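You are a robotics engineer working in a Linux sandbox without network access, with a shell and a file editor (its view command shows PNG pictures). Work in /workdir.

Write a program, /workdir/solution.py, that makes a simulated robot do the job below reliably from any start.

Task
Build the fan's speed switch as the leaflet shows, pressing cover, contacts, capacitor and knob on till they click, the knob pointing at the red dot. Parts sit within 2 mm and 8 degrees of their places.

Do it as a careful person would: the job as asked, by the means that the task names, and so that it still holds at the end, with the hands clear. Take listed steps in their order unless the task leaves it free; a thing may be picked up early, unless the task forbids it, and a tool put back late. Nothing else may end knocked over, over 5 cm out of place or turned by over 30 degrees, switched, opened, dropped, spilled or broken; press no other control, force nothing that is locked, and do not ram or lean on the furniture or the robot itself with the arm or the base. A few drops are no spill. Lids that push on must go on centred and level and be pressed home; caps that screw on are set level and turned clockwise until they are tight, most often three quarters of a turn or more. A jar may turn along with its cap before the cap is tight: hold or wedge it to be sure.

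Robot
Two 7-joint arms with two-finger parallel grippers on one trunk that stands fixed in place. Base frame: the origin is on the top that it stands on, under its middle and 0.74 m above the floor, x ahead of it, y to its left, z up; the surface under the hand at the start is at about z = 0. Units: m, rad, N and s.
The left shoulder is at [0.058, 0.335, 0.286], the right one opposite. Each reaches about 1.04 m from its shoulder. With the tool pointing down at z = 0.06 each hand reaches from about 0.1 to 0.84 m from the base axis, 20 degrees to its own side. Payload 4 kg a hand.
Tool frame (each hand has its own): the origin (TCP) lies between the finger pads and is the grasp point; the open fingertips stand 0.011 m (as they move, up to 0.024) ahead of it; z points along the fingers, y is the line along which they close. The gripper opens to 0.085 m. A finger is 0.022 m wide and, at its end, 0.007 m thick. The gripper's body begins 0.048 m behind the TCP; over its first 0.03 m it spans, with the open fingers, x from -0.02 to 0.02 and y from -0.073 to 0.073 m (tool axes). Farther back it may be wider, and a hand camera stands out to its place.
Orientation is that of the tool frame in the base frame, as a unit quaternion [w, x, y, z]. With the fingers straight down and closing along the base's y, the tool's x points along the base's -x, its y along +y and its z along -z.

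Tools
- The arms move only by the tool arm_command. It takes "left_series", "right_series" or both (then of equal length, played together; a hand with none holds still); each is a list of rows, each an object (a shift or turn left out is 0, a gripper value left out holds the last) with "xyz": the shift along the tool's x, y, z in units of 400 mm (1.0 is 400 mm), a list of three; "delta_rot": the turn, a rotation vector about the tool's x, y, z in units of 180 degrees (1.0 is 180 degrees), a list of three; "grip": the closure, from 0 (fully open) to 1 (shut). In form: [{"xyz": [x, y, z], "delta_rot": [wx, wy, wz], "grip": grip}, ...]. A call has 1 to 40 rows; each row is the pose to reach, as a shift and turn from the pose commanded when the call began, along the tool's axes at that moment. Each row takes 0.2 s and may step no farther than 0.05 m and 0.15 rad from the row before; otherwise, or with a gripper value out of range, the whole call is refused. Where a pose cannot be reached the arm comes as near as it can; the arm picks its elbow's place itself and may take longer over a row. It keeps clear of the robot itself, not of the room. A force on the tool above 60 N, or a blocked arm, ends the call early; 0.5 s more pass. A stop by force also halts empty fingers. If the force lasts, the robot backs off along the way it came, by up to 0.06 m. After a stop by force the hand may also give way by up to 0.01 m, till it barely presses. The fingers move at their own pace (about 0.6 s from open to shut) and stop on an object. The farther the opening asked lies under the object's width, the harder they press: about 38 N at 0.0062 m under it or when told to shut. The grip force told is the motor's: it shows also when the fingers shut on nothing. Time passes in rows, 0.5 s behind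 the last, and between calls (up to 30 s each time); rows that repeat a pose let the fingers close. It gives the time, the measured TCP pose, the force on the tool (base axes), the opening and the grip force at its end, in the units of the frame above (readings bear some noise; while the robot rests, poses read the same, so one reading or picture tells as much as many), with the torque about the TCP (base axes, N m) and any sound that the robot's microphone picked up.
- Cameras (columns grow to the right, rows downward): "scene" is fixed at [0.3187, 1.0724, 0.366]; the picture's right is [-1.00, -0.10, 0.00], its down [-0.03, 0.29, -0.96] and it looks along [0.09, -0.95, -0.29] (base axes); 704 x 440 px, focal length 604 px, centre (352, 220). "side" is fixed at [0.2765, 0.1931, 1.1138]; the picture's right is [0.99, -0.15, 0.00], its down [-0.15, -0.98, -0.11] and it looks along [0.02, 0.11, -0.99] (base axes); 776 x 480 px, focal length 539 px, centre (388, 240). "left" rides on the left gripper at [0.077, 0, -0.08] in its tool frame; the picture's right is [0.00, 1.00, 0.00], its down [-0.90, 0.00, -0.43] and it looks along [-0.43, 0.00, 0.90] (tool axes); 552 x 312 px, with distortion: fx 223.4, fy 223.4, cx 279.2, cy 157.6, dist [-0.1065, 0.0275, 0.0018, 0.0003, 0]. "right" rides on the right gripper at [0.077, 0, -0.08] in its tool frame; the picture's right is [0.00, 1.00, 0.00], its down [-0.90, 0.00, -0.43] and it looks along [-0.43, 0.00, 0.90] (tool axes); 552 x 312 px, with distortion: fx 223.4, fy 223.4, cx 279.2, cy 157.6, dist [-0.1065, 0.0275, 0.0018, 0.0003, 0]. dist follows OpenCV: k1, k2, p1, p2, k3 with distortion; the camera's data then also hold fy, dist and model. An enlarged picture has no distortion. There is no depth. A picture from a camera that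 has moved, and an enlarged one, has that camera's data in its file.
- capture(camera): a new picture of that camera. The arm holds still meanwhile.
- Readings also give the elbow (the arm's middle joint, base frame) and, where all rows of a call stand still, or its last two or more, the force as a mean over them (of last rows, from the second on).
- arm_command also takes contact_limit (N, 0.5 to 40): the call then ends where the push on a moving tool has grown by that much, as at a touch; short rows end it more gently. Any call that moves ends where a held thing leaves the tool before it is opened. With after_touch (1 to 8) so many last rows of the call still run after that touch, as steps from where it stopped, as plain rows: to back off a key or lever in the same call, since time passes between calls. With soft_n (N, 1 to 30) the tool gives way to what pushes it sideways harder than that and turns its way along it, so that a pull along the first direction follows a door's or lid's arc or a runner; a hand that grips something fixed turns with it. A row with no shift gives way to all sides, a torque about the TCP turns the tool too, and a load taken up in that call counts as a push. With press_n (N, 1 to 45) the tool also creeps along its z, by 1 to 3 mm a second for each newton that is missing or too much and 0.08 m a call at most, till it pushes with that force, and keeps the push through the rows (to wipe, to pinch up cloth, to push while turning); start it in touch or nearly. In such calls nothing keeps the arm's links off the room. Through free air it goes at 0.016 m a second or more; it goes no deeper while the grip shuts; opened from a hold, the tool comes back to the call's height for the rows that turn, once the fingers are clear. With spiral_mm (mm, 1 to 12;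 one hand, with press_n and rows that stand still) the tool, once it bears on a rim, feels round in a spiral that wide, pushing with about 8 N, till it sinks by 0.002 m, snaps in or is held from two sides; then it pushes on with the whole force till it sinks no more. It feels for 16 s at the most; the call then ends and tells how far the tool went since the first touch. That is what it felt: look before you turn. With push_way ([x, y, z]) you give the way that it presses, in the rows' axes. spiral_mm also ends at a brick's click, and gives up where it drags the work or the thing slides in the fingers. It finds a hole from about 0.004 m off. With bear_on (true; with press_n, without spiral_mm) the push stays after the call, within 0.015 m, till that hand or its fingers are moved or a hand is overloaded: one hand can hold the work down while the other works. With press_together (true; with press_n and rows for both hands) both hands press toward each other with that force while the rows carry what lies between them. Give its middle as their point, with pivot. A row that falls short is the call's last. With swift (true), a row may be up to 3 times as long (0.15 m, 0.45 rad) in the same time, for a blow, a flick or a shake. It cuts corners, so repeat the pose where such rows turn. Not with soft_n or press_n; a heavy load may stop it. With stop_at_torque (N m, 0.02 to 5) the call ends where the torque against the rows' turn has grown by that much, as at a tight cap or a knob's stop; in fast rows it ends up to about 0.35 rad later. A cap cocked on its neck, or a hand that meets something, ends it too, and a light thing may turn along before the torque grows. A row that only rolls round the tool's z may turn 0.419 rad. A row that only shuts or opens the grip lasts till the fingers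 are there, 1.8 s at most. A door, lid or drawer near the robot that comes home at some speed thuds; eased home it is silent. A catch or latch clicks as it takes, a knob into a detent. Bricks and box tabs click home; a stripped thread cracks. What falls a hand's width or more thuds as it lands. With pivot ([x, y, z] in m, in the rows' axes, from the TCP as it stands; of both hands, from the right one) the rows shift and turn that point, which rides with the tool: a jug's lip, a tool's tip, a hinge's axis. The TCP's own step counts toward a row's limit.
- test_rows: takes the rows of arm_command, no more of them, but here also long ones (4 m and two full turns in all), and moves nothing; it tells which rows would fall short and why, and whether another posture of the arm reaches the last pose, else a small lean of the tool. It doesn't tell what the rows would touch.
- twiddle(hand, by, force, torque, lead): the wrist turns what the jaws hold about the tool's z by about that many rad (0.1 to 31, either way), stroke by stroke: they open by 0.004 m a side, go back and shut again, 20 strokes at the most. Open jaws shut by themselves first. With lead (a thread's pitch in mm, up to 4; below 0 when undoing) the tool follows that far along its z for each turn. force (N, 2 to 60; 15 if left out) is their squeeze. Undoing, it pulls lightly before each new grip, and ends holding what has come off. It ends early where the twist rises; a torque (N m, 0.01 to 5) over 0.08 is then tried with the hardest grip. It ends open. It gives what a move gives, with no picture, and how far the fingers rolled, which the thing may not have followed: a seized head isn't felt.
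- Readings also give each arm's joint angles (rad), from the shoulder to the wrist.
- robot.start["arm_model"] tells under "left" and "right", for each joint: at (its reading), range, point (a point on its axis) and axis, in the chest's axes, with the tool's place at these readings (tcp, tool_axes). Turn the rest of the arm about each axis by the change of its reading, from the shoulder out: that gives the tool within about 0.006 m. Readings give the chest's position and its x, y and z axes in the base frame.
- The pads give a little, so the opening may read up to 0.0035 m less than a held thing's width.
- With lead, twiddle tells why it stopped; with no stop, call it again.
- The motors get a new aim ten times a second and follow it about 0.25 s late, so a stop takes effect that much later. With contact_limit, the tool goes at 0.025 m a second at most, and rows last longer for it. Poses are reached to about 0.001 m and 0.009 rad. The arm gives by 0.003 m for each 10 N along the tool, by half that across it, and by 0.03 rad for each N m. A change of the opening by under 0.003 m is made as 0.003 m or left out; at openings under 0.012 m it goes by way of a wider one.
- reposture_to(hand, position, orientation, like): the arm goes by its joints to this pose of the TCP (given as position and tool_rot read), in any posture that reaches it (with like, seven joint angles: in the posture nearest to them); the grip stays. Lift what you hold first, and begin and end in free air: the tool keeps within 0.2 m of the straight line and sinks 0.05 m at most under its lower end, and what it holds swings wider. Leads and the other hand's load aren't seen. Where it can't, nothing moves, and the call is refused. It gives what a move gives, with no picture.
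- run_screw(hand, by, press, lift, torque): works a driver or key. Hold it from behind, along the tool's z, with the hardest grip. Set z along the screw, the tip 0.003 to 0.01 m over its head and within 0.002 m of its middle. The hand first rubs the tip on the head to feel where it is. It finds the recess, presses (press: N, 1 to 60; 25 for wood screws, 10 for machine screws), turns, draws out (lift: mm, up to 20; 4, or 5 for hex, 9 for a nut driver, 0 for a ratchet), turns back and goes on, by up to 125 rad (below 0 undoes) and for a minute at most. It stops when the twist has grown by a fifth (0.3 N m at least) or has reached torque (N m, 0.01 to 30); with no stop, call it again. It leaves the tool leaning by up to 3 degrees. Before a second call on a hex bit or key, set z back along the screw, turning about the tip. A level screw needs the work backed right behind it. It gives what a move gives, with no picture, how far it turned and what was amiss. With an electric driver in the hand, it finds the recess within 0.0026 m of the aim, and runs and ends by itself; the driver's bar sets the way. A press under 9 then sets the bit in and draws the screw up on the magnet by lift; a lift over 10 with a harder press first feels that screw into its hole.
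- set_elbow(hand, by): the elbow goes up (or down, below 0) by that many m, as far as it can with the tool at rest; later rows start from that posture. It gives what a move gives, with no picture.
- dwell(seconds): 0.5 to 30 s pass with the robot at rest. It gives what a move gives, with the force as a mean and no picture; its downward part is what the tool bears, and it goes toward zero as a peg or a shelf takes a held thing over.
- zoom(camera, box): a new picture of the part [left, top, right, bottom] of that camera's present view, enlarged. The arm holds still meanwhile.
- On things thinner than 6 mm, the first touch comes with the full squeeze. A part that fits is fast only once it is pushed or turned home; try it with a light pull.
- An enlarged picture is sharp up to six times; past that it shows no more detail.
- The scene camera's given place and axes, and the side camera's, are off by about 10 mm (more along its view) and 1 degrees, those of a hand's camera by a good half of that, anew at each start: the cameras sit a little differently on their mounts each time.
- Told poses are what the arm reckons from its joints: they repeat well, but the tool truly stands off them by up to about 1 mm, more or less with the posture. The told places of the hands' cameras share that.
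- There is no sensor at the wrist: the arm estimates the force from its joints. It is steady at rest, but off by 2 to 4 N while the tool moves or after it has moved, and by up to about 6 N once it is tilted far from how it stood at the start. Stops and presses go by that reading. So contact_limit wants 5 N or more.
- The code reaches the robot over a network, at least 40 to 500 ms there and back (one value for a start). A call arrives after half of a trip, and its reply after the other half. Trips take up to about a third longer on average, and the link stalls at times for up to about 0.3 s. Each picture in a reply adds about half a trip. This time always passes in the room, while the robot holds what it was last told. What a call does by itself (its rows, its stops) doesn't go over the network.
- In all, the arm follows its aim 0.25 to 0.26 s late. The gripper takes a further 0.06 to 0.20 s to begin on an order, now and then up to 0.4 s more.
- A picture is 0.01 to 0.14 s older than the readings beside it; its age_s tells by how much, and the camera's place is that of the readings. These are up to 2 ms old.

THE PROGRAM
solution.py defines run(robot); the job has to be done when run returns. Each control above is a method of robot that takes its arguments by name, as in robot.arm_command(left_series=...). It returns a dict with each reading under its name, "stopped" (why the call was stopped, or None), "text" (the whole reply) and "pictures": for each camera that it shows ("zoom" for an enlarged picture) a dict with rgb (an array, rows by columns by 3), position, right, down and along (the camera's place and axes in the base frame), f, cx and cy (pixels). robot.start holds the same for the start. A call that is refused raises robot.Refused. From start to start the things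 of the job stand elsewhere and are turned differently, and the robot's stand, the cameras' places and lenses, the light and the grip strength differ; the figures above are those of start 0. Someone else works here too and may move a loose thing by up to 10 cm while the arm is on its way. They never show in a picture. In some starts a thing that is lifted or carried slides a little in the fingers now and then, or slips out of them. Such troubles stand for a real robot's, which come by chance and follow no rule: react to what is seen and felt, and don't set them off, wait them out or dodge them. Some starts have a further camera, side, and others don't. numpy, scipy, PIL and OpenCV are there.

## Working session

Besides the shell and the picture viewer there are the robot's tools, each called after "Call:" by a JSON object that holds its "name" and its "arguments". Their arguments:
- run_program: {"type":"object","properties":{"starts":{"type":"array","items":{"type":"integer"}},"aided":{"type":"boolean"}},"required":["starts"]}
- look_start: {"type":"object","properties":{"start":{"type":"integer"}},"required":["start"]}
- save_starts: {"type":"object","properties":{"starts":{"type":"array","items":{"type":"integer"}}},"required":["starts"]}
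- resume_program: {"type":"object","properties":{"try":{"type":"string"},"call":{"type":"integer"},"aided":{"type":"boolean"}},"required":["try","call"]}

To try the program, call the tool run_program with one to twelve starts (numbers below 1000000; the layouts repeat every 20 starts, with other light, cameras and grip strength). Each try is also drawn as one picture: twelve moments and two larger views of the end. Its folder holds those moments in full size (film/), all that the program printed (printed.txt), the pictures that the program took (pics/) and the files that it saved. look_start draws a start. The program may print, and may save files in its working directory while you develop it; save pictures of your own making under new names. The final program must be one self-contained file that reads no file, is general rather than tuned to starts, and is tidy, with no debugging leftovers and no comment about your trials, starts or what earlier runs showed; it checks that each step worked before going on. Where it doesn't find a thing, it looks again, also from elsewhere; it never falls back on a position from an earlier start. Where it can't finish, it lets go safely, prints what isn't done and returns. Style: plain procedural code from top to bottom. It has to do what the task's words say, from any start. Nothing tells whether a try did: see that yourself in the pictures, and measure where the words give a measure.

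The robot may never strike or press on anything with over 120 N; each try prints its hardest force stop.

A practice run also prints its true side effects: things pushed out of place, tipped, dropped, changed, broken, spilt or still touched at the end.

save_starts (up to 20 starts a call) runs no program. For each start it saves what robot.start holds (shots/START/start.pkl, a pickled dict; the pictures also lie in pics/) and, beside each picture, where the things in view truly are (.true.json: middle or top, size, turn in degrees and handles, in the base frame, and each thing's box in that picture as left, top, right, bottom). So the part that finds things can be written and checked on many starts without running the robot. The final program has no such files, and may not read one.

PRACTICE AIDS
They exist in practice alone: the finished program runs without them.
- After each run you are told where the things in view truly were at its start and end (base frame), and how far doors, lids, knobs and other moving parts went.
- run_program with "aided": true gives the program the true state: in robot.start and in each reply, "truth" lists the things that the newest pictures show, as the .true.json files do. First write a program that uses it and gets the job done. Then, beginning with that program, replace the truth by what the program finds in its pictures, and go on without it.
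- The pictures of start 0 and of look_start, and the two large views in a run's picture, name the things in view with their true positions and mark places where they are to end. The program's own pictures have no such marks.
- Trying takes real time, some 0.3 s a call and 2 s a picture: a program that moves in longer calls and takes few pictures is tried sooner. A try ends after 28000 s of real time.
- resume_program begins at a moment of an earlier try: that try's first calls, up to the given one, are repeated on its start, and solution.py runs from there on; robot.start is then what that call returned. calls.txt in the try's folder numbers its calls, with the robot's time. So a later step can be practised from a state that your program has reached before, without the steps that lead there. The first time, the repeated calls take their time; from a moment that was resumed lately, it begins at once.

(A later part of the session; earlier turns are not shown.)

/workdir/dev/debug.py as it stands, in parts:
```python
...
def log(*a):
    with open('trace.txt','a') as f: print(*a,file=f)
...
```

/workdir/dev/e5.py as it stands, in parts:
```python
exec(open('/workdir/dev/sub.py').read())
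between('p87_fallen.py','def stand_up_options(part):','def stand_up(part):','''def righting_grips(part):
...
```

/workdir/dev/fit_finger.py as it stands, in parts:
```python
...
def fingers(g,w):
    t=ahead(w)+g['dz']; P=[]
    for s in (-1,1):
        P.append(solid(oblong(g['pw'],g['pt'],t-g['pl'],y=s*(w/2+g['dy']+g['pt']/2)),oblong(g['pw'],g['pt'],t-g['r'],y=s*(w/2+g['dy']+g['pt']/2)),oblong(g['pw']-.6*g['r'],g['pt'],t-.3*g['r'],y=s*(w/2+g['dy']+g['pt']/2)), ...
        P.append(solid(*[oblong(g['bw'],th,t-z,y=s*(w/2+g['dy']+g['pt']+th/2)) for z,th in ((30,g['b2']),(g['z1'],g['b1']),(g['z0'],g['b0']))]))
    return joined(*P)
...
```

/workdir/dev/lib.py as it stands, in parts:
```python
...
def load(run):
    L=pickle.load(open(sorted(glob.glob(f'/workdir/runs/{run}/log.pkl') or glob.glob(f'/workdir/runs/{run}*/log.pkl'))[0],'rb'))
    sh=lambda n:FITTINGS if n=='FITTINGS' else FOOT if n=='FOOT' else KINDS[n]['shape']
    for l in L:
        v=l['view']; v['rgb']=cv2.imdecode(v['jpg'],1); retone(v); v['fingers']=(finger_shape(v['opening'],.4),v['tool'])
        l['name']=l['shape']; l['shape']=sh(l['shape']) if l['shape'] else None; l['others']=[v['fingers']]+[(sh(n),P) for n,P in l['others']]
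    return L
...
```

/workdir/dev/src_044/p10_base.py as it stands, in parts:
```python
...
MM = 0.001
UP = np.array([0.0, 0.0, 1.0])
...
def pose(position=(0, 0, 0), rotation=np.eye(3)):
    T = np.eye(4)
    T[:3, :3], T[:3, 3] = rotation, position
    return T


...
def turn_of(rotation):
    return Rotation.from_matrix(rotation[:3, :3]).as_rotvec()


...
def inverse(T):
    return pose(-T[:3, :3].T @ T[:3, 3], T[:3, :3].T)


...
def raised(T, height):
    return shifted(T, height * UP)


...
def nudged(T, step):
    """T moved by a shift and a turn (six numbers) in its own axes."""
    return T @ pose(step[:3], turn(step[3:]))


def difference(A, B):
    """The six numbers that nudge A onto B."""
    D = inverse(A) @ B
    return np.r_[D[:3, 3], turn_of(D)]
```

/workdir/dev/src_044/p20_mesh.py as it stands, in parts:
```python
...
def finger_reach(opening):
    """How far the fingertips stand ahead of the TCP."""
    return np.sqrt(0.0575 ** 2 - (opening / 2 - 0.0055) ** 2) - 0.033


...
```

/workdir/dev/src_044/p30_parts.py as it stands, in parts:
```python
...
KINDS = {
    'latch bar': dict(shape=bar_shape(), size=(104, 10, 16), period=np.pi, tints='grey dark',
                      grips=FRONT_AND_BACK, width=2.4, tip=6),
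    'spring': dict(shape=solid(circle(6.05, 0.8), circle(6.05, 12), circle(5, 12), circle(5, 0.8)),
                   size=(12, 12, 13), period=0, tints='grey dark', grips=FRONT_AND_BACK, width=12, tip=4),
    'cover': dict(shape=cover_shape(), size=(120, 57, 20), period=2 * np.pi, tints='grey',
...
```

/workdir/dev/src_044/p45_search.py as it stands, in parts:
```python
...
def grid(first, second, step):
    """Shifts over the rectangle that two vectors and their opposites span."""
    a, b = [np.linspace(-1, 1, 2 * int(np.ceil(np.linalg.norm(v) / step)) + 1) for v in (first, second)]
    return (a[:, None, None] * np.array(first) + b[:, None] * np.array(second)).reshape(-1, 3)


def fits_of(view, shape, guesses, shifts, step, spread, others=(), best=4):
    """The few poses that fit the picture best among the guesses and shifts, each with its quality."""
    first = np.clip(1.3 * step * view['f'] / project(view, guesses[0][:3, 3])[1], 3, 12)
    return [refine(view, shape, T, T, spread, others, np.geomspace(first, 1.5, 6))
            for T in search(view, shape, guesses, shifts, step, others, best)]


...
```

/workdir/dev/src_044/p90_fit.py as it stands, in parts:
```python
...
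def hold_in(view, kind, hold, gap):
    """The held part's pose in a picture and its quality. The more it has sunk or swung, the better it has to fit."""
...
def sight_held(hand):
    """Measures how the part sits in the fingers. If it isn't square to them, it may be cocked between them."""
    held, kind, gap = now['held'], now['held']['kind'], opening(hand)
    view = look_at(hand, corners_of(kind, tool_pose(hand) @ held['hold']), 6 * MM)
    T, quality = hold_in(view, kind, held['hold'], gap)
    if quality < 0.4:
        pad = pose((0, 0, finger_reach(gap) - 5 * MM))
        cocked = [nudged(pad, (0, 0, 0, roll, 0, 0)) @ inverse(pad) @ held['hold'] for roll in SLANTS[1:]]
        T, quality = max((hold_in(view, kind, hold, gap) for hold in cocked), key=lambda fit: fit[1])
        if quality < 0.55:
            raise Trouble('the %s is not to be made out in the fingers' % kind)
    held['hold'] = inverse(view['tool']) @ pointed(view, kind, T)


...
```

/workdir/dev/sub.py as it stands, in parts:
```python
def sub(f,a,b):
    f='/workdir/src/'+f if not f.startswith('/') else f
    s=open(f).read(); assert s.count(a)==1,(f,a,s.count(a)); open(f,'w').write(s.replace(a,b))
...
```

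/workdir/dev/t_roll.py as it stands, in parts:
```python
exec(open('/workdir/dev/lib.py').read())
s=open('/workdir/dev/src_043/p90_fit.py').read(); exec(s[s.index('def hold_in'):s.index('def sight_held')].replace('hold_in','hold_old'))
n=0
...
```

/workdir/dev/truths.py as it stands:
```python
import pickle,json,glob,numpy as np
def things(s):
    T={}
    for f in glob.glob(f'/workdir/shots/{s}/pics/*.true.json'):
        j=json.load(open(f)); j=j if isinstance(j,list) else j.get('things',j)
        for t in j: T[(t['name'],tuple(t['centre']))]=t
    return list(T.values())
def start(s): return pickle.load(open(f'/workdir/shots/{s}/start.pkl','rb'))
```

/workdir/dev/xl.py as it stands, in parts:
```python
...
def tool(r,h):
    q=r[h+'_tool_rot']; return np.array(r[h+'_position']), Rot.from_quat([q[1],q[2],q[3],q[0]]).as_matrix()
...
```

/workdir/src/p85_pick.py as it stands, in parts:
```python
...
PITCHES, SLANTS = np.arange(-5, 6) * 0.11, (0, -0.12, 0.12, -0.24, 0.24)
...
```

```bash
cd /workdir; cat > /tmp/ed.py <<'EOF'
exec(open('/workdir/dev/sub.py').read())
sub('p90_fit.py','''    """Measures how the part sits in the fingers. If it isn't square to them, it may be cocked between them."""''',
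'''    """Measures how the part sits in the fingers. If no such pose fits, it may be cocked or have slid up."""''')
sub('p90_fit.py','''        cocked = [nudged(pad, (0, 0, 0, roll, 0, 0)) @ inverse(pad) @ held['hold'] for roll in SLANTS[1:]]
        T, quality = max((hold_in(view, kind, hold, gap) for hold in cocked), key=lambda fit: fit[1])
''','''        others = [nudged(pad, (0, 0, 0, roll, 0, 0)) @ inverse(pad) @ held['hold'] for roll in SLANTS[1:]]
        others += [raised(held['hold'], -rise * MM) for rise in (2.5, 5)]
        T, quality = max((hold_in(view, kind, hold, gap) for hold in others), key=lambda fit: fit[1])
''')
EOF
python /tmp/ed.py; cat > /tmp/t1.py <<'EOF'
exec(open('/workdir/dev/lib.py').read())
for run,idx in (('045_start541',(117,)),('046_start552',(118,))):
    L=load(run)
    for i in idx:
        l=L[i]; v=l['view']; g=l['guess']; tool=v['tool']; H=inverse(tool)@g
        for rise in (0,2.5,5):
            T,q=hold_in(v,'knob',raised(H,-rise*MM),v['opening'])
            print(run,i,rise,'q %.2f'%q,np.round(tool[:3,:3].T@(T-g)[:3,3]*1e3,1),np.round(tool[:3,:3].T@turn_of(T@inverse(g)),3))
EOF
python /tmp/t1.py; sed -n 60,92p src/p30*.py; grep -h "hold_in" runs/04[56]_*/trace.txt | awk '{print $NF}' | sort -n | awk '{a[NR]=$1} END {print NR, a[int(NR*.05)], a[int(NR*.1)], a[int(NR*.5)]}'
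```

```text
045_start541 117 0 q 0.28 [ 0.6 -0.5 -0. ] [-0.001 -0.002  0.001]
045_start541 117 2.5 q 0.74 [-0.2  0.1 -2.5] [-0.004 -0.003  0.   ]
045_start541 117 5 q 0.74 [-0.2  0.1 -2.5] [-0.004 -0.003  0.   ]
046_start552 118 0 q 0.38 [ 0.2 -0.4 -1.1] [0.007 0.061 0.011]
046_start552 118 2.5 q 0.75 [-0.6 -0.2 -2.3] [-0.001  0.     0.001]
046_start552 118 5 q 0.75 [-0.6 -0.2 -2.3] [-0.002 -0.     0.001]
KEYS = {'red key': 'red', 'white key': 'grey', 'yellow key': 'yellow', 'blue key': 'blue'}

# period: the turn after which the part looks the same; grips: the tool's headings at which it can be held;
# width: its width between the fingers; tip: the height of the fingertips over its underside.
# The knob has twelve facets, and is held by two of them: held by its corners, it would roll in the fingers.
KINDS = {
    'latch bar': dict(shape=bar_shape(), size=(104, 10, 16), period=np.pi, tints='grey dark',
                      grips=FRONT_AND_BACK, width=2.4, tip=6),
    'spring': dict(shape=solid(circle(6.05, 0.8), circle(6.05, 12), circle(5, 12), circle(5, 0.8)),
                   size=(12, 12, 13), period=0, tints='grey dark', grips=FRONT_AND_BACK, width=12, tip=4),
    'cover': dict(shape=cover_shape(), size=(120, 57, 20), period=2 * np.pi, tints='grey',
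                  grips=FRONT_AND_BACK, width=57, tip=9.5),
    'contact': dict(shape=contact_shape(), size=(12, 14, 24), period=np.pi, tints='brown yellow',
                    grips=SIDES, width=12, tip=10),
    'capacitor': dict(shape=box(38.1, 20.1, 0, 27.8), size=(38, 20, 29), period=np.pi, tints='grey dark',
                      grips=FRONT_AND_BACK, width=20, tip=13),
    'knob': dict(shape=knob_shape(), size=(32, 32, 19), period=2 * np.pi, tints='cream glare',
                 grips=ALL_ROUND + np.pi / 12, width=31, tip=5),
    **{key: dict(shape=key_shape(dots), size=(20, 29, 25), period=np.pi, tints=tint,
                 grips=FRONT_AND_BACK, width=25, tip=10) for dots, (key, tint) in enumerate(KEYS.items())},
}

# place: on the foot; entry: the height over it at which the part meets its guide; guided: the height at which it
# can be let go; release: how far the fingers have room to open; thumbs: their gap for pressing it home.
STEPS = [
    dict(kind='latch bar', place=(0, -21, DECK), entry=4, guided=1.4, release=6),
    *[dict(kind='spring', place=(x, POST_Y, DECK), entry=26, guided=17, release=4) for x in POST_X],
    *[dict(kind=key, place=(x, POST_Y, DECK + 13), entry=13, guided=5, release=6) for key, x in zip(KEYS, POST_X)],
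    dict(kind='cover', place=(0, -37, DECK), entry=38, guided=5, release=6, thumbs=47),
    *[dict(kind='contact', place=(x, 11, DECK), entry=7, guided=3.6, release=3.2, thumbs=0) for x in POST_X[1:]],
    dict(kind='capacitor', place=(-56, 49, DECK), entry=8, guided=6.4, release=6, thumbs=0),
    dict(kind='knob', place=(*DIAL, DECK), entry=13, guided=6, release=6, thumbs=0),
]
370 0.53 0.59 0.75
```

```bash
cd /workdir; cat > /tmp/t2.py <<'EOF'
exec(open('/workdir/dev/lib.py').read())
from multiprocessing import Pool
def hold_in2(view, kind, hold, gap):
    shape, tool = KINDS[kind]['shape'], view['tool']
    gripped, pad = tool @ hold, tool @ pose((0, 0, finger_reach(gap) - 5 * MM))
    fits = []
    for least, most, swings, spread in ((0, 0, 0, 0.05), (0, 2.4, 0, 0.6), (-5.4, -1.2, 0, 0.6), (0, 8, 10, 1)):
        guesses = [nudged(pad, (0, 0, 0, 0, 0.03 * k, 0)) @ inverse(pad) @ gripped for k in range(-swings, swings + 1)]
        shifts = grid(0.6 * MM * tool[:3, 0], 0.5 * MM * tool[:3, 1], 0.6 * MM)
        shifts = np.concatenate([shifts - z * MM * UP for z in np.arange(least, most + 0.1, 0.6)])
        turns = abs(hold[:3, :3].T) @ (0.02, 0.03 if swings else 0.003, 0.02)
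        spreads = np.r_[0.5 * MM, 0.5 * MM, spread * MM, turns]
        fits += fits_of(view, shape, guesses, shifts, 0.6 * MM, spreads, [view['fingers']])
    def merit(fit):
        change = difference(gripped, fit[0])
        swing = abs((hold[:3, :3] @ change[3:])[1])
        return fit[1] - min(0.13, 0.04 * np.linalg.norm(change[:3]) / MM) - min(0.15, swing)
    return max(fits, key=merit)
def one(run):
    out=[];n=0
    L=load(run)
    for i,l in enumerate(L):
        if l['tag']!='sight_held' or (i and L[i-1]['tag']=='sight_held'): continue
        v=l['view']; g=l['guess']; tool=v['tool']; H=inverse(tool)@g; n+=1
        T,q=hold_in(v,l['name'],H,v['opening']); T2,q2=hold_in2(v,l['name'],H,v['opening'])
        if np.linalg.norm((T-T2)[:3,3])>0.4*MM:
            f=lambda T:np.round(tool[:3,:3].T@(T-g)[:3,3]*1e3,1)
            out.append(f"{run}:{i} {l['name']} q {q:.2f} {f(T)} -> q {q2:.2f} {f(T2)}")
    return n,out
runs=[d[5:] for d in sorted(glob.glob('runs/03[349]_*')+glob.glob('runs/04[56]_*')) if glob.glob(d+'/log.pkl')]
with Pool(6) as p: R=p.map(one,runs)
print(sum(r[0] for r in R))
for r in R:
    for o in r[1]: print(o)
EOF
nproc; OMP_NUM_THREADS=1 OPENBLAS_NUM_THREADS=1 timeout 560 python /tmp/t2.py
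```

```text
2
857
033_start446:25 spring q 0.53 [-0.7  0.2  0. ] -> q 0.59 [ 0.7  0.5 -1.6]
033_start459:44 spring q 0.63 [-0.8  0.2 -0. ] -> q 0.65 [ 0.1  0.3 -1. ]
033_start474:40 spring q 0.48 [-0.7 -0.3  0. ] -> q 0.51 [-0.8 -0.1 -1.2]
033_start477:35 spring q 0.54 [-0.6 -0.1  0.2] -> q 0.59 [-0.   0.1 -0.9]
034_start460:25 spring q 0.66 [-0.9  0.1  0.2] -> q 0.66 [ 0.5  0.1 -1.6]
034_start460:32 spring q 0.64 [-0.1 -0.1  0.1] -> q 0.68 [ 0.6  0.1 -1. ]
034_start460:39 spring q 0.64 [ 0.8 -0.2  0. ] -> q 0.66 [ 0.8  0.1 -0.9]
034_start463:39 spring q 0.65 [-0.5  0.1 -0.3] -> q 0.66 [ 0.   0.1 -0.9]
034_start465:32 spring q 0.48 [-0.7  0.1 -0. ] -> q 0.54 [ 0.5  0.2 -1.7]
034_start470:21 spring q 0.62 [-0.6  0.2  0. ] -> q 0.63 [-0.1  0.1 -1. ]
034_start470:28 spring q 0.54 [-0.5 -0.   0. ] -> q 0.65 [-0.5  0.  -1.1]
034_start471:39 spring q 0.55 [-0.6 -0.  -0.1] -> q 0.58 [-0.   0.2 -1.2]
034_start472:39 spring q 0.54 [-0.8  0.   0. ] -> q 0.60 [-0.1  0.1 -2.2]
039_start481:120 knob q 0.67 [-0.8  0.2 -1.4] -> q 0.76 [-0.3  0.  -2.1]
039_start482:39 spring q 0.68 [-1.2  0.1  0.5] -> q 0.65 [-0.1  0.1 -1. ]
039_start486:25 spring q 0.52 [-0.8 -0.1 -0. ] -> q 0.55 [-0.7 -0.  -1.1]
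039_start486:32 spring q 0.54 [-0.7 -0.2  0.2] -> q 0.57 [ 0.6 -0.1 -1. ]
039_start494:39 spring q 0.51 [-0.5 -0.3 -0. ] -> q 0.61 [-0.5 -0.1 -1.5]
039_start498:35 spring q 0.58 [-1. -0.  1.] -> q 0.60 [-0.2  0.1 -1. ]
039_start498:42 spring q 0.58 [-0.6 -0.  -0.3] -> q 0.60 [ 0.   0.1 -1. ]
045_start540:18 spring q 0.67 [-0.4 -0.1  0.5] -> q 0.71 [ 0.7 -0.  -0.9]
045_start541:117 knob q 0.28 [ 0.6 -0.5 -0. ] -> q 0.74 [-0.2  0.1 -2.5]
045_start545:25 spring q 0.63 [-0.5  0.1  0.8] -> q 0.63 [ 0.1  0.1 -1.1]
045_start550:42 spring q 0.52 [-0.6  0.1  0. ] -> q 0.58 [ 0.6  0.2 -1. ]
045_start554:23 spring q 0.49 [-0.5  0.6  0.1] -> q 0.55 [-0.   0.6 -1.2]
045_start554:44 spring q 0.49 [-0.6  0.1  0.1] -> q 0.59 [-0.1  0.5 -1. ]
045_start557:25 spring q 0.51 [-0.8 -0.1  0. ] -> q 0.57 [ 0.4 -0.1 -1.6]
045_start557:32 spring q 0.53 [-0.7  0.1 -0. ] -> q 0.59 [ 0.4 -0.1 -1.2]
045_start557:60 yellow key q 0.79 [-0.3 -0.1  0.5] -> q 0.77 [ 0.  -0.   0.1]
046_start551:39 spring q 0.58 [-0.7 -0.  -0. ] -> q 0.63 [ 0.1  0.1 -1.2]
046_start552:32 spring q 0.56 [-0.3 -0.2  0.5] -> q 0.59 [-0.1 -0.1 -0.9]
046_start552:118 knob q 0.38 [ 0.2 -0.4 -1.1] -> q 0.75 [-0.6 -0.2 -2.3]
046_start553:25 spring q 0.60 [-0.7  0.   0.8] -> q 0.61 [ 0.7  0.2 -1.2]
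046_start560:39 spring q 0.62 [-0.7 -0.1 -0. ] -> q 0.67 [ 0.4  0.  -1.5]
046_start578:39 spring q 0.53 [-0.6 -0.4 -0.1] -> q 0.65 [-0.5 -0.  -1.8]
```

```bash
cd /workdir; cat src/p20*.py; sed -n 1,59p src/p30*.py; cat src/p40*.py
```

```text
# ---------------------------------------------------------------- shapes

def oblong(width, depth, z, radius=0.0, x=0.0, y=0.0, slope=0.0):
    """A level (or sloping) rectangle, with round corners if a radius is given."""
    points = []
    for corner, (sx, sy) in enumerate(((1, 1), (-1, 1), (-1, -1), (1, -1))):
        for a in np.pi / 2 * (corner + np.linspace(0, 1, 5 if radius else 1)):
            v = sy * (depth / 2 - radius) + radius * np.sin(a)
            points.append((x + sx * (width / 2 - radius) + radius * np.cos(a), y + v, z + slope * v))
    return np.array(points)


def circle(radius, z, x=0.0, y=0.0, corners=32):
    a = np.arange(corners) * 2 * np.pi / corners
    return np.stack([x + radius * np.cos(a), y + radius * np.sin(a), np.full(corners, z)], 1)


def solid(*rings, sharp=0.6):
    """The closed surface through a stack of rings: its triangles, and its edges with their faces' normals."""
    a = np.array(rings) * MM
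    b = np.roll(a, -1, axis=1)
    sides = unit(np.cross(b[1:] - a[:-1], a[1:] - b[:-1]))
    caps = [np.broadcast_to(sign * unit(np.cross(a[i], b[i]).sum(0)), a[:1].shape) for i, sign in ((0, -1), (-1, 1))]
    faces = np.concatenate([caps[0], sides, caps[1]])
    edges = np.concatenate([np.stack([a, b], 2), np.stack([a[:-1], a[1:]], 2)]).reshape(-1, 2, 3)
    normals = np.concatenate([np.stack([faces[:-1], faces[1:]], 2),
                              np.stack([sides, np.roll(sides, 1, axis=1)], 2)]).reshape(-1, 2, 3)
    hubs = np.broadcast_to(a.mean(1, keepdims=True), a.shape)
    triangles = np.concatenate([np.stack([a[:-1], b[:-1], b[1:]], 2), np.stack([a[:-1], b[1:], a[1:]], 2),
                                np.stack([hubs[:1], b[:1], a[:1]], 2), np.stack([hubs[-1:], a[-1:], b[-1:]], 2)])
    creases = 0.6 * ((normals[:, 0] * normals[:, 1]).sum(1) < np.cos(sharp))
    return {'triangles': triangles.reshape(-1, 3, 3), 'edges': edges, 'normals': normals, 'creases': creases}


def box(width, depth, bottom, top, x=0.0, y=0.0):
    return solid(oblong(width, depth, bottom, x=x, y=y), oblong(width, depth, top, x=x, y=y))


def marking(outline):
    """An outline drawn on a face that looks up."""
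    a = np.array(outline) * MM
    return {'triangles': np.zeros((0, 3, 3)), 'edges': np.stack([a, np.roll(a, -1, axis=0)], 1),
            'normals': np.tile(UP, (len(a), 2, 1)), 'creases': np.ones(len(a))}


def joined(*pieces):
    return {key: np.concatenate([piece[key] for piece in pieces]) for key in pieces[0]}


def moved(shape, T):
    return {**shape, 'triangles': apply(T, shape['triangles']), 'edges': apply(T, shape['edges']),
            'normals': shape['normals'] @ T[:3, :3].T}


def finger_reach(opening):
    """How far the fingertips stand ahead of the TCP."""
    return np.sqrt(0.0575 ** 2 - (opening / 2 - 0.0055) ** 2) - 0.033


def finger_shape(opening, grown=0.0):
    tip, gap = finger_reach(opening) / MM, opening / MM / 2
    pieces = []
    for side in (-1, 1):
        pad = ((22, 37.3), (22, 4), (19.6, 1.2), (14, 0))
        pieces.append(solid(*[oblong(w + 2 * grown, 6.6 + 2 * grown, tip - z + grown, y=side * (gap + 3.3))
                              for w, z in pad]))
        back = ((14, 22, 70), (14, 12, 32), (12, 7.2, 26), (12, 7.1, 8.4), (12, 4.9, 4.8))
        pieces.append(solid(*[oblong(w + 2 * grown, t + 2 * grown, tip - z + grown, y=side * (gap + 6.6 + t / 2))
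                              for w, t, z in back]))
    return joined(*pieces)


# ---------------------------------------------------------------- the parts and the leaflet's steps

DECK, POST_TOP, POST_X, POST_Y, DIAL, KNOB_TOP = 24.0, 50.0, (-39, -13, 13, 39), -45.0, (58.0, 51.0), 18.7
TRAY_FLOOR, TRAY_DISTANCE, TRAY_DEPTH, TRAY_COLOUR = 3.5 * MM, 0.24, 0.02, (150, 170, 145)
FRONT_AND_BACK, SIDES, ALL_ROUND = (0, np.pi), (np.pi / 2, -np.pi / 2), np.arange(12) * np.pi / 6


def socket(width, depth, x, y, height, wall, lead):
    rims = ((wall, 0), (wall, height), (lead, height), (0, height - 1.25), (0, 0))
    return solid(*[oblong(width + 2 * out, depth + 2 * out, DECK + z, x=x, y=y) for out, z in rims])


def foot_fittings():
    """What stands on the fan foot: posts, latch channel, sockets, the knob's shaft and its dial."""
    posts = [solid(oblong(4, 8, DECK, x=x, y=POST_Y), oblong(4, 8, POST_TOP - 1.4, x=x, y=POST_Y),
                   oblong(1.2, 5.2, POST_TOP, x=x, y=POST_Y)) for x in POST_X]
    contacts = [socket(12.5, 14.5, x, 11, 7, 2.3, 1.3) for x in POST_X[1:]]
    shaft = solid(*[circle(r, z, *DIAL, corners=16) for r, z in ((3, DECK), (3, 35.7), (1.8, 36.9))])
    ticks = [marking(oblong(4.5, 0.9, DECK, x=23) @ turn((0, 0, k * np.pi / 6)).T + (*DIAL, 0)) for k in range(12)]
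    return joined(*posts, socket(104.6, 10.6, 0, -21, 4, 2.1, 2.1), *contacts, socket(38.6, 20.6, -56, 49, 8, 2.5, 1.3),
                  shaft, *ticks)


def foot_outline():
    outline = oblong(188, 161, DECK, 21)
    outline[:, 0] *= 1 + outline[:, 1] / 2100
    return marking(outline)


def key_shape(dots):
    rims = ((0, 3), (0.1, 22.4), (0.5, 23.9), (1.6, 25), (3.1, 25.4))
    body = solid(*[oblong(15.9 - 2 * inset, 25.1 - 2 * inset, z, 4.9 - inset) for inset, z in rims], sharp=0.7)
    marks = [circle(1.85, 25.4, y=5.2 * (i - (dots - 1) / 2), corners=16) for i in range(dots)]
    marks = marks or [circle(3.6, 25.4, corners=16), circle(2.55, 25.4, corners=16)]
    return joined(solid(oblong(20, 29, 0, 3), oblong(20, 29, 3, 3)), body, *map(marking, marks))


def bar_shape():
    return joined(box(104, 10, 0, 2), box(104, 2.3, 2, 10.2), *[box(13, 2.3, 10.2, 15.9, x=x) for x in POST_X])


def cover_shape():
    return joined(solid(oblong(120, 57, 0, 4), oblong(120, 57, 19.8, 4)),
                  *[marking(oblong(17.2, 26.2, 19.8, 4, x=x, y=-8)) for x in POST_X])


def contact_shape():
    return joined(box(12, 14, 0, 15.6), *[box(7, 0.9, 15.6, 23.5, y=y) for y in (3.5, -3.5)])


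def knob_shape():
    return joined(solid(circle(15.7, 0), circle(15.6, 17.2), circle(14.05, KNOB_TOP), sharp=0.5),
                  marking(oblong(2.7, 12, KNOB_TOP, y=-7)))


FITTINGS = foot_fittings()
FOOT = joined(FITTINGS, foot_outline())


# ---------------------------------------------------------------- fitting shapes to pictures

def view_of(picture, camera):
    """A picture without distortion, prepared for edge finding, seen from the pose camera."""
    rgb = picture['rgb']
    f, centre = picture['f'], np.array([picture['cx'], picture['cy']]) - 0.5
    if picture.get('dist') is not None:
        K = np.array([[f, 0, centre[0]], [0, picture.get('fy', f), centre[1]], [0, 0, 1]])
        square = np.array([[f, 0, centre[0]], [0, f, centre[1]], [0, 0, 1]])
        rgb = cv2.undistort(rgb, K, np.array(picture['dist'], float), None, square)
    tones = cv2.GaussianBlur(rgb.astype(np.float32), (0, 0), 0.7)
    return {'rgb': rgb, 'tones': tones, 'f': f, 'centre': centre, 'camera': camera,
            'size': np.array(rgb.shape[1::-1])}


def project(view, points):
    """Pixels and depths of points given in the base frame."""
    q = apply(inverse(view['camera']), points)
    depth = np.maximum(q[..., 2], 1e-3)
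    return view['centre'] + view['f'] * q[..., :2] / depth[..., None], depth


def on_plane(view, pixels, z):
    """Where the rays through these pixels meet the level z."""
    xy = (np.asarray(pixels, float) - view['centre']) / view['f']
    rays = np.concatenate([xy, np.ones_like(xy[..., :1])], -1) @ view['camera'][:3, :3].T
    origin = view['camera'][:3, 3]
    return origin + rays * ((z - origin[2]) / np.minimum(rays[..., 2:], -1e-6))


def in_picture(view, pixels, margin=3):
    return ((pixels >= margin) & (pixels <= view['size'] - 1 - margin)).all(-1)


def hidden(view, points, things):
    """Which points lie behind one of the things, each a shape with its pose."""
    pixels, depth = project(view, points)
    covered = np.zeros(len(points), bool)
    if not len(points):
        return covered
    spots = np.c_[pixels, np.ones(len(pixels))].T
    for shape, T in things:
        corners, depths = project(view, apply(T, shape['triangles']))
        u, v = corners[:, 1] - corners[:, 0], corners[:, 2] - corners[:, 0]
        keep = ((u[:, 0] * v[:, 1] - u[:, 1] * v[:, 0] < -0.05) & (depths.min(1) > 0.01)
                & (corners.max(1) > pixels.min(0)).all(1) & (corners.min(1) < pixels.max(0)).all(1))
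        if keep.any():
            frames = np.concatenate([corners[keep], np.ones((keep.sum(), 3, 1))], 2).transpose(0, 2, 1)
            shares = np.linalg.inv(frames) @ spots
            nearness = (shares / depths[keep][:, :, None]).sum(1)
            covered |= ((shares.min(1) > -1e-6) & (nearness * (depth - 0.4 * MM) > 1)).any(0)
    return covered


def balanced(weights, directions):
    """The weights, with more for edges of a rare direction: they alone fix a long part along its length."""
    common = ((directions @ directions.T) ** 2) ** 4 @ weights
    fair = weights / (common + 0.05 * weights.sum()) ** 0.8
    return fair * weights.sum() / max(fair.sum(), 1e-9)


def edge_points(view, shape, T, others=(), count=400):
    """Points along the shape's visible edges, in its own frame: place, direction and weight."""
    eye = apply(inverse(T), view['camera'][:3, 3])
    edges = shape['edges']
    facing = ((eye - edges.mean(1))[:, None] * shape['normals']).sum(2) > 0
    weights = np.where(facing[:, 0] != facing[:, 1], 1.0, shape['creases'] * facing[:, 0])
    ends = project(view, apply(T, edges))[0]
    keep = (weights > 0) & (ends.max(1) > 0).all(1) & (ends.min(1) < view['size']).all(1)
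    index = np.flatnonzero(keep)
    lengths = np.minimum(np.linalg.norm(ends[index, 1] - ends[index, 0], axis=1), view['size'][0])
    reach = np.r_[0, np.cumsum(lengths)]
    spacing = max(reach[-1] / count, 2.0)
    stations = np.arange(spacing / 2, reach[-1], spacing)
    which = np.searchsorted(reach, stations) - 1
    share, index = (stations - reach[which]) / lengths[which], index[which]
    along = edges[index, 1] - edges[index, 0]
    points = edges[index, 0] + share[:, None] * along
    world = apply(T, points)
    seen = in_picture(view, project(view, world)[0]) & ~hidden(view, world, [(shape, T), *others])
    ends, weights = ends[index[seen]], weights[index[seen]]
    return {'at': points[seen], 'along': unit(along[seen]), 'weight': balanced(weights, unit(ends[:, 1] - ends[:, 0]))}


def image_edges(view, points, T):
    """Pixels of the edge points, and the unit normals of the edges there."""
    pixels = project(view, apply(T, points['at']))[0]
    along = unit(project(view, apply(T, points['at'] + 1e-4 * points['along']))[0] - pixels)
    return pixels, np.stack([-along[:, 1], along[:, 0]], 1)


def match_edges(view, pixels, normals, reach):
    """For each point, the offset in pixels to the best edge across it, and that edge's strength (0 to 1)."""
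    steps = np.arange(-np.ceil(reach) - 2, np.ceil(reach) + 2.1, 0.5)
    tangents = np.stack([normals[:, 1], -normals[:, 0]], 1)
    line = pixels[:, None] + steps[None, :, None] * normals[:, None]
    profile = 0
    for side in (-1.5, 0, 1.5):
        spots = (line + side * tangents[:, None]).astype(np.float32)
        profile = profile + cv2.remap(view['tones'], spots, None, cv2.INTER_LINEAR, None, cv2.BORDER_REPLICATE) / 3
    slope = np.linalg.norm(profile[:, 2:] - profile[:, :-2], axis=2)
    before, here, after = slope[:, :-2], slope[:, 1:-1], slope[:, 2:]
    offsets = steps[2:-2] + 0.25 * (before - after) / np.minimum(before - 2 * here + after, -1e-9)
    contrast = here / (profile[:, 2:-2].mean(2) + 40)
    strength = np.where((here >= before) & (here > after), contrast ** 2 / (contrast ** 2 + 0.05 ** 2), 0)
    liking = strength * contrast ** 0.25 * np.exp(-0.5 * (np.clip(offsets, -99, 99) / (0.6 * reach)) ** 2)
    best = np.arange(len(pixels)), liking.argmax(1)
    return np.clip(offsets[best], -reach - 2, reach + 2), strength[best]


def edge_rates(view, points, T, normals):
    """How far each edge point moves across its edge, in pixels, for each of the six nudges of T."""
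    M = inverse(view['camera']) @ T
    q = apply(M, points['at'])
    across = np.c_[normals, -(normals * q[:, :2]).sum(1) / q[:, 2]] * (view['f'] / q[:, 2:]) @ M[:3, :3]
    return np.c_[across, np.cross(points['at'], across)]


def refine(view, shape, T, prior, spread, others=(), reaches=(6, 4, 3, 2, 2, 1.5, 1.5), count=500):
    """Fits T to the picture's edges, held to the pose prior by the six spreads. Gives the pose and its quality."""
    firmness = np.diag(1 / np.square(spread))
    quality = 0.0
    for i, reach in enumerate(reaches):
        if i % 3 == 0:
            points = edge_points(view, shape, T, others, count)
            if len(points['at']) < 12:
                return T, 0.0
        pixels, normals = image_edges(view, points, T)
        offsets, strength = match_edges(view, pixels, normals, reach)
        rates = edge_rates(view, points, T, normals)
        error, step = difference(prior, T), np.zeros(6)
        for _ in range(4):
            misfit = (offsets - rates @ step) / (0.5 * reach)
            weights = points['weight'] * strength / (1 + misfit ** 2) ** 2 * 60 / len(offsets)
            weighted = rates.T * weights
            step = np.linalg.solve(weighted @ rates + firmness, weighted @ offsets - firmness @ error)
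        T = nudged(T, step)
        agree = strength * np.exp(-0.5 * ((offsets - rates @ step) / 1.2) ** 2)
        quality = float((points['weight'] * agree).sum() / points['weight'].sum())
    return T, quality
```

```bash
cd /workdir; cat src/p47*.py src/p55*.py; cat src/p*.py > /tmp/s.py; python - <<'EOF'
import ast,re
src=open('/tmp/s.py').read(); t=ast.parse(src)
names=[n.name for n in t.body if isinstance(n,(ast.FunctionDef,ast.ClassDef))]
for n in t.body:
    if isinstance(n,ast.Assign):
        for x in ast.walk(n.targets[0]):
            if isinstance(x,ast.Name): names.append(x.id)
used=[x.id for x in ast.walk(t) if isinstance(x,ast.Name) and isinstance(x.ctx,ast.Load)]
print('unused',[n for n in names if n not in used]); print('dups',{n for n in names if names.count(n)>1})
import builtins
for f in t.body:
    if isinstance(f,ast.FunctionDef):
        st={x.id for x in ast.walk(f) if isinstance(x,ast.Name) and isinstance(x.ctx,ast.Store)}|{a.arg for x in ast.walk(f) if isinstance(x,ast.arguments) for a in x.args+x.kwonlyargs+[y for y in (x.vararg,x.kwarg) if y]}|{x.name for x in ast.walk(f) if isinstance(x,(ast.FunctionDef,ast.ExceptHandler))}
        ld={x.id for x in ast.walk(f) if isinstance(x,ast.Name) and isinstance(x.ctx,ast.Load)}
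        und=ld-st-set(names)-set(dir(builtins))-{'np','cv2','product','least_squares','Rotation'}
        if und: print('undefined',f.name,und)
        un=st-ld-{'_',f.name,None}
        if un: print('unused local',f.name,un)
        sh=(st-{f.name})&set(names)
        if sh: print('shadows',f.name,sh)
EOF
```

```text
# ---------------------------------------------------------------- colours

# Hue, its half range, and the least and most saturation.
COLOURS = {'teal': (189, 14, 0.45, 1), 'green': (108, 52, 0.09, 0.4)}
# Logarithms of red and of blue to green, taken against the trays' colour.
TINTS = {'green': (0, 0), 'grey': (0.11, 0.1), 'cream': (0.16, -0.05), 'wood': (0.31, -0.12), 'brown': (0.45, -0.2),
         'red': (0.9, 0), 'yellow': (0.32, -0.8), 'blue': (-0.15, 0.55), 'teal': (-0.7, 0.2)}


def hsv_of(rgb):
    """Hue in degrees, saturation and value."""
    rgb = np.asarray(rgb, np.float32)
    return np.moveaxis(cv2.cvtColor(rgb.reshape(-1, 1, 3) / 255, cv2.COLOR_RGB2HSV).reshape(rgb.shape), -1, 0)


def colour_is(name, rgb):
    hue, saturation, value = hsv_of(rgb)
    middle, half, least, most = COLOURS[name]
    off_hue = abs((hue - middle + 180) % 360 - 180)
    return (off_hue <= half) & (saturation >= least) & (saturation <= most) & (value > 0.1)


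def tray_tone(view):
    """The trays' colour in this picture, as logarithms; None if it shows too little of them."""
    green = colour_is('green', view['tones'])
    return np.log(np.median(view['tones'][green], 0) + 4) if green.mean() > 0.04 else None


def tint_masks(view):
    """For each tint, the pixels of a mosaic that have it. Taken against the trays' colour, tints bear no cast."""
    tones = cv2.GaussianBlur(view['tones'], (0, 0), 1)
    logs = np.log(tones + 4) - view['tray tone']
    red, blue = logs[..., 0] - logs[..., 1], logs[..., 2] - logs[..., 1]
    nearest = np.argmin([np.hypot(red - a, blue - b) for a, b in TINTS.values()], 0)
    masks = {name: nearest == i for i, name in enumerate(TINTS)}
    masks['brown'] |= masks['wood'] & (share_within(masks['wood'], 30) < 0.3)
    masks['dark'] = tones[..., 1] < 0.42 * cv2.medianBlur(view['rgb'][..., 1].copy(), 121)
    masks['glare'] = tones.max(2) > 245
    return masks


def silhouette(view, things):
    mask = np.zeros(view['rgb'].shape[:2], np.uint8)
    for shape, T in things:
        pixels, depths = project(view, apply(T, shape['triangles']))
        for corners in np.clip(pixels[depths.min(1) > 0.01], -9999, 9999).round().astype(np.int32):
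            cv2.fillConvexPoly(mask, corners, 1)
    return mask > 0


def distance_to(mask):
    return cv2.distanceTransform((~mask).astype(np.uint8), cv2.DIST_L2, 3)


def colours_at(view, points):
    """The picture's colours at a grid of points; black where it doesn't show them."""
    pixels, depth = project(view, points)
    pixels = np.where(depth[..., None] > 0.01, np.clip(pixels, -9, 9999), -9).astype(np.float32)
    return cv2.remap(view['tones'], pixels, None, cv2.INTER_LINEAR)


def toward_red(sightings, centre, radii):
    """The direction of a red mark at these radii round a centre, in the sighted thing's axes. None if there is none."""
    rings = np.array([circle(radius, centre[2], *centre[:2], corners=360) for radius in radii]) * MM
    colours = np.array([colours_at(view, apply(T, rings)) for view, T in sightings])
    redness = (colours[..., 0] - colours[..., 1]) / (colours.sum(-1) + 30)
    redness = np.maximum(redness - max(0.0, np.median(redness)), 0).mean((0, 1))
    weights = np.maximum(redness - redness.max() / 2, 0)
    return np.angle(weights @ np.exp(1j * np.radians(np.arange(360)))) if redness.max() > 0.05 else None


def pointer_turn(view, T):
    """By how much the red pointer shows the knob to be turned from the pose T."""
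    direction = toward_red([(view, T)], (0, 0, KNOB_TOP), range(6, 13))
    return 0.0 if direction is None else wrap(direction + np.pi / 2)


def pointed(view, kind, T):
    """A part's fitted pose. The knob's outline doesn't show its turn, so that is taken from its pointer."""
    return turned(T, pointer_turn(view, T)) if kind == 'knob' else T


def level_grid(centre, half, cell, z):
    steps = np.arange(-round(half / cell), round(half / cell) + 1) * cell
    x, y = np.meshgrid(centre[0] + steps, centre[1] + steps, indexing='ij')
    return np.dstack([x, y, np.full_like(x, z)])


def share_within(mask, radius):
    """For each cell, the share of the cells within the radius that the mask holds."""
    disc = cv2.getStructuringElement(cv2.MORPH_ELLIPSE, (2 * round(radius) + 1,) * 2).astype(np.float32)
    return cv2.filter2D(mask.astype(np.float32), -1, disc / disc.sum(), borderType=cv2.BORDER_CONSTANT)


def rough_foot(views):
    """How surely (0 to 3) the pictures show the teal foot between its two trays, and roughly where."""
    cell = 0.01
    floor = level_grid((0.2, 0), 0.8, cell, 0.015)
    colours = [colours_at(view, floor) for view in views]
    teal, green = [np.max([share_within(colour_is(name, rgb), 0.085 / cell) for rgb in colours], 0)
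                   for name in ('teal', 'green')]
    best = 0.0, np.eye(4)
    for yaw in np.arange(0, np.pi, np.pi / 60):
        x, y = TRAY_DISTANCE / cell * np.array([np.cos(yaw), np.sin(yaw)])
        trays = [cv2.warpAffine(green, np.array([[1, 0, side * y], [0, 1, side * x]]), green.shape) for side in (-1, 1)]
        score = teal * (1 + sum(trays))
        if score.max() > best[0]:
            x, y, _ = floor[np.unravel_index(score.argmax(), score.shape)]
            best = score.max(), upright(x, y, 0, yaw)
    return best


# ---------------------------------------------------------------- the cameras

MOSAIC_CELL = 0.45 * MM


def told_pose(picture):
    axes = np.stack([picture['right'], picture['down'], picture['along']], 1)
    return pose(picture['position'], Rotation.from_matrix(axes).as_matrix())


def fixed_views(pictures):
    return [view_of(picture, told_pose(picture)) for picture in pictures]


def hand_view(hand, picture):
    """A hand camera's picture, with the tool's pose, the camera's corrected pose and the fingers in it."""
    tool = tool_pose(hand)
    view = view_of(picture, tool @ now['mount'][hand])
    view.update({'tool': tool, 'fingers': (finger_shape(opening(hand), 0.4), tool), 'tray tone': now['tone'][hand]})
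    return view


def wide_view(hand):
    view = hand_view(hand, ask('capture', camera=hand)['pictures'][hand])
    if tray_tone(view) is not None:
        now['tone'][hand] = view['tray tone'] = tray_tone(view)
    return view


def lens_pixels(hand, points):
    """Where points fall in the hand camera's plain picture, and that picture's size."""
    lens = now['lens'][hand]
    q = apply(inverse(tool_pose(hand) @ now['mount'][hand]), points)
    xy = q[:, :2] / np.maximum(q[:, 2:], 0.01)
    r2 = np.minimum((xy ** 2).sum(1, keepdims=True), 2)
    k1, k2 = lens.get('dist', (0, 0))[:2]
    size = np.array(lens['rgb'].shape[1::-1])
    return np.clip(lens['f'] * xy * (1 + k1 * r2 + k2 * r2 ** 2) + (lens['cx'], lens['cy']), 0, size), size


def enlarged(hand, middle, half, size):
    middle = np.clip(middle, half, size - half)
    edges = np.r_[middle - half, middle + half].round().astype(int).tolist()
    return hand_view(hand, ask('zoom', camera=hand, box=edges)['pictures']['zoom'])


def look_at(hand, points, margin):
    """An enlarged picture from the hand's camera that shows the points with a margin round them."""
    padded = np.asarray(points)[:, None] + margin * np.r_[np.eye(3), -np.eye(3)]
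    pixels, size = lens_pixels(hand, padded.reshape(-1, 3))
    low, high = pixels.min(0), pixels.max(0)
    return enlarged(hand, (low + high) / 2, size / 2 * np.clip(((high - low) / size).max(), 1 / 6, 0.98), size)


def mosaic(hand, centre, half):
    """A sharp view straight down on a square of the table, pieced together from enlarged pictures."""
    cell, enlargement = MOSAIC_CELL, 2.5
    pixels, size = lens_pixels(hand, level_grid(centre, half, half / 4, 0).reshape(-1, 3))
    low, high, reach = pixels.min(0), pixels.max(0), size / 2 / enlargement
    counts = np.ceil(np.maximum(high - low - 2 * reach, 0) / (1.85 * reach)).astype(int) + 1
    columns, rows = [np.linspace(low[k] + reach[k], high[k] - reach[k], counts[k]) for k in (0, 1)]
    pieces = [enlarged(hand, np.array([u, v]), reach, size) for u in columns for v in rows]
    floor = level_grid(centre, half, cell, 0)
    total, weights = 0, 1e-6
    for piece in pieces:
        spots = project(piece, floor)[0]
        weight = np.clip(np.minimum(spots - 2, piece['size'] - 3 - spots).min(-1, keepdims=True), 0, 20)
        total, weights = total + weight * colours_at({**piece, 'tones': piece['rgb']}, floor), weights + weight
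    eye = pieces[0]['camera'][:3, 3]
    flat = {'rgb': (total / weights).astype(np.uint8), 'f': eye[2] / cell,
            'cx': (eye[1] - floor[0, 0, 1]) / cell + 0.5, 'cy': (eye[0] - floor[0, 0, 0]) / cell + 0.5}
    view = view_of(flat, pose(eye, [[0, 1, 0], [1, 0, 0], [0, 0, -1]]))
    view.update({key: pieces[0][key] for key in ('tool', 'fingers', 'tray tone')}, shown=weights[..., 0] > 1)
    return view
unused ['run']
dups set()
shadows finger_reach {'opening'}
shadows finger_shape {'opening'}
shadows match_edges {'line'}
shadows edge_scores {'wanted'}
shadows search {'other'}
shadows ask {'line'}
shadows search_foot {'thing'}
unused local any_pose {'guess'}
shadows hold_in {'swing'}
```

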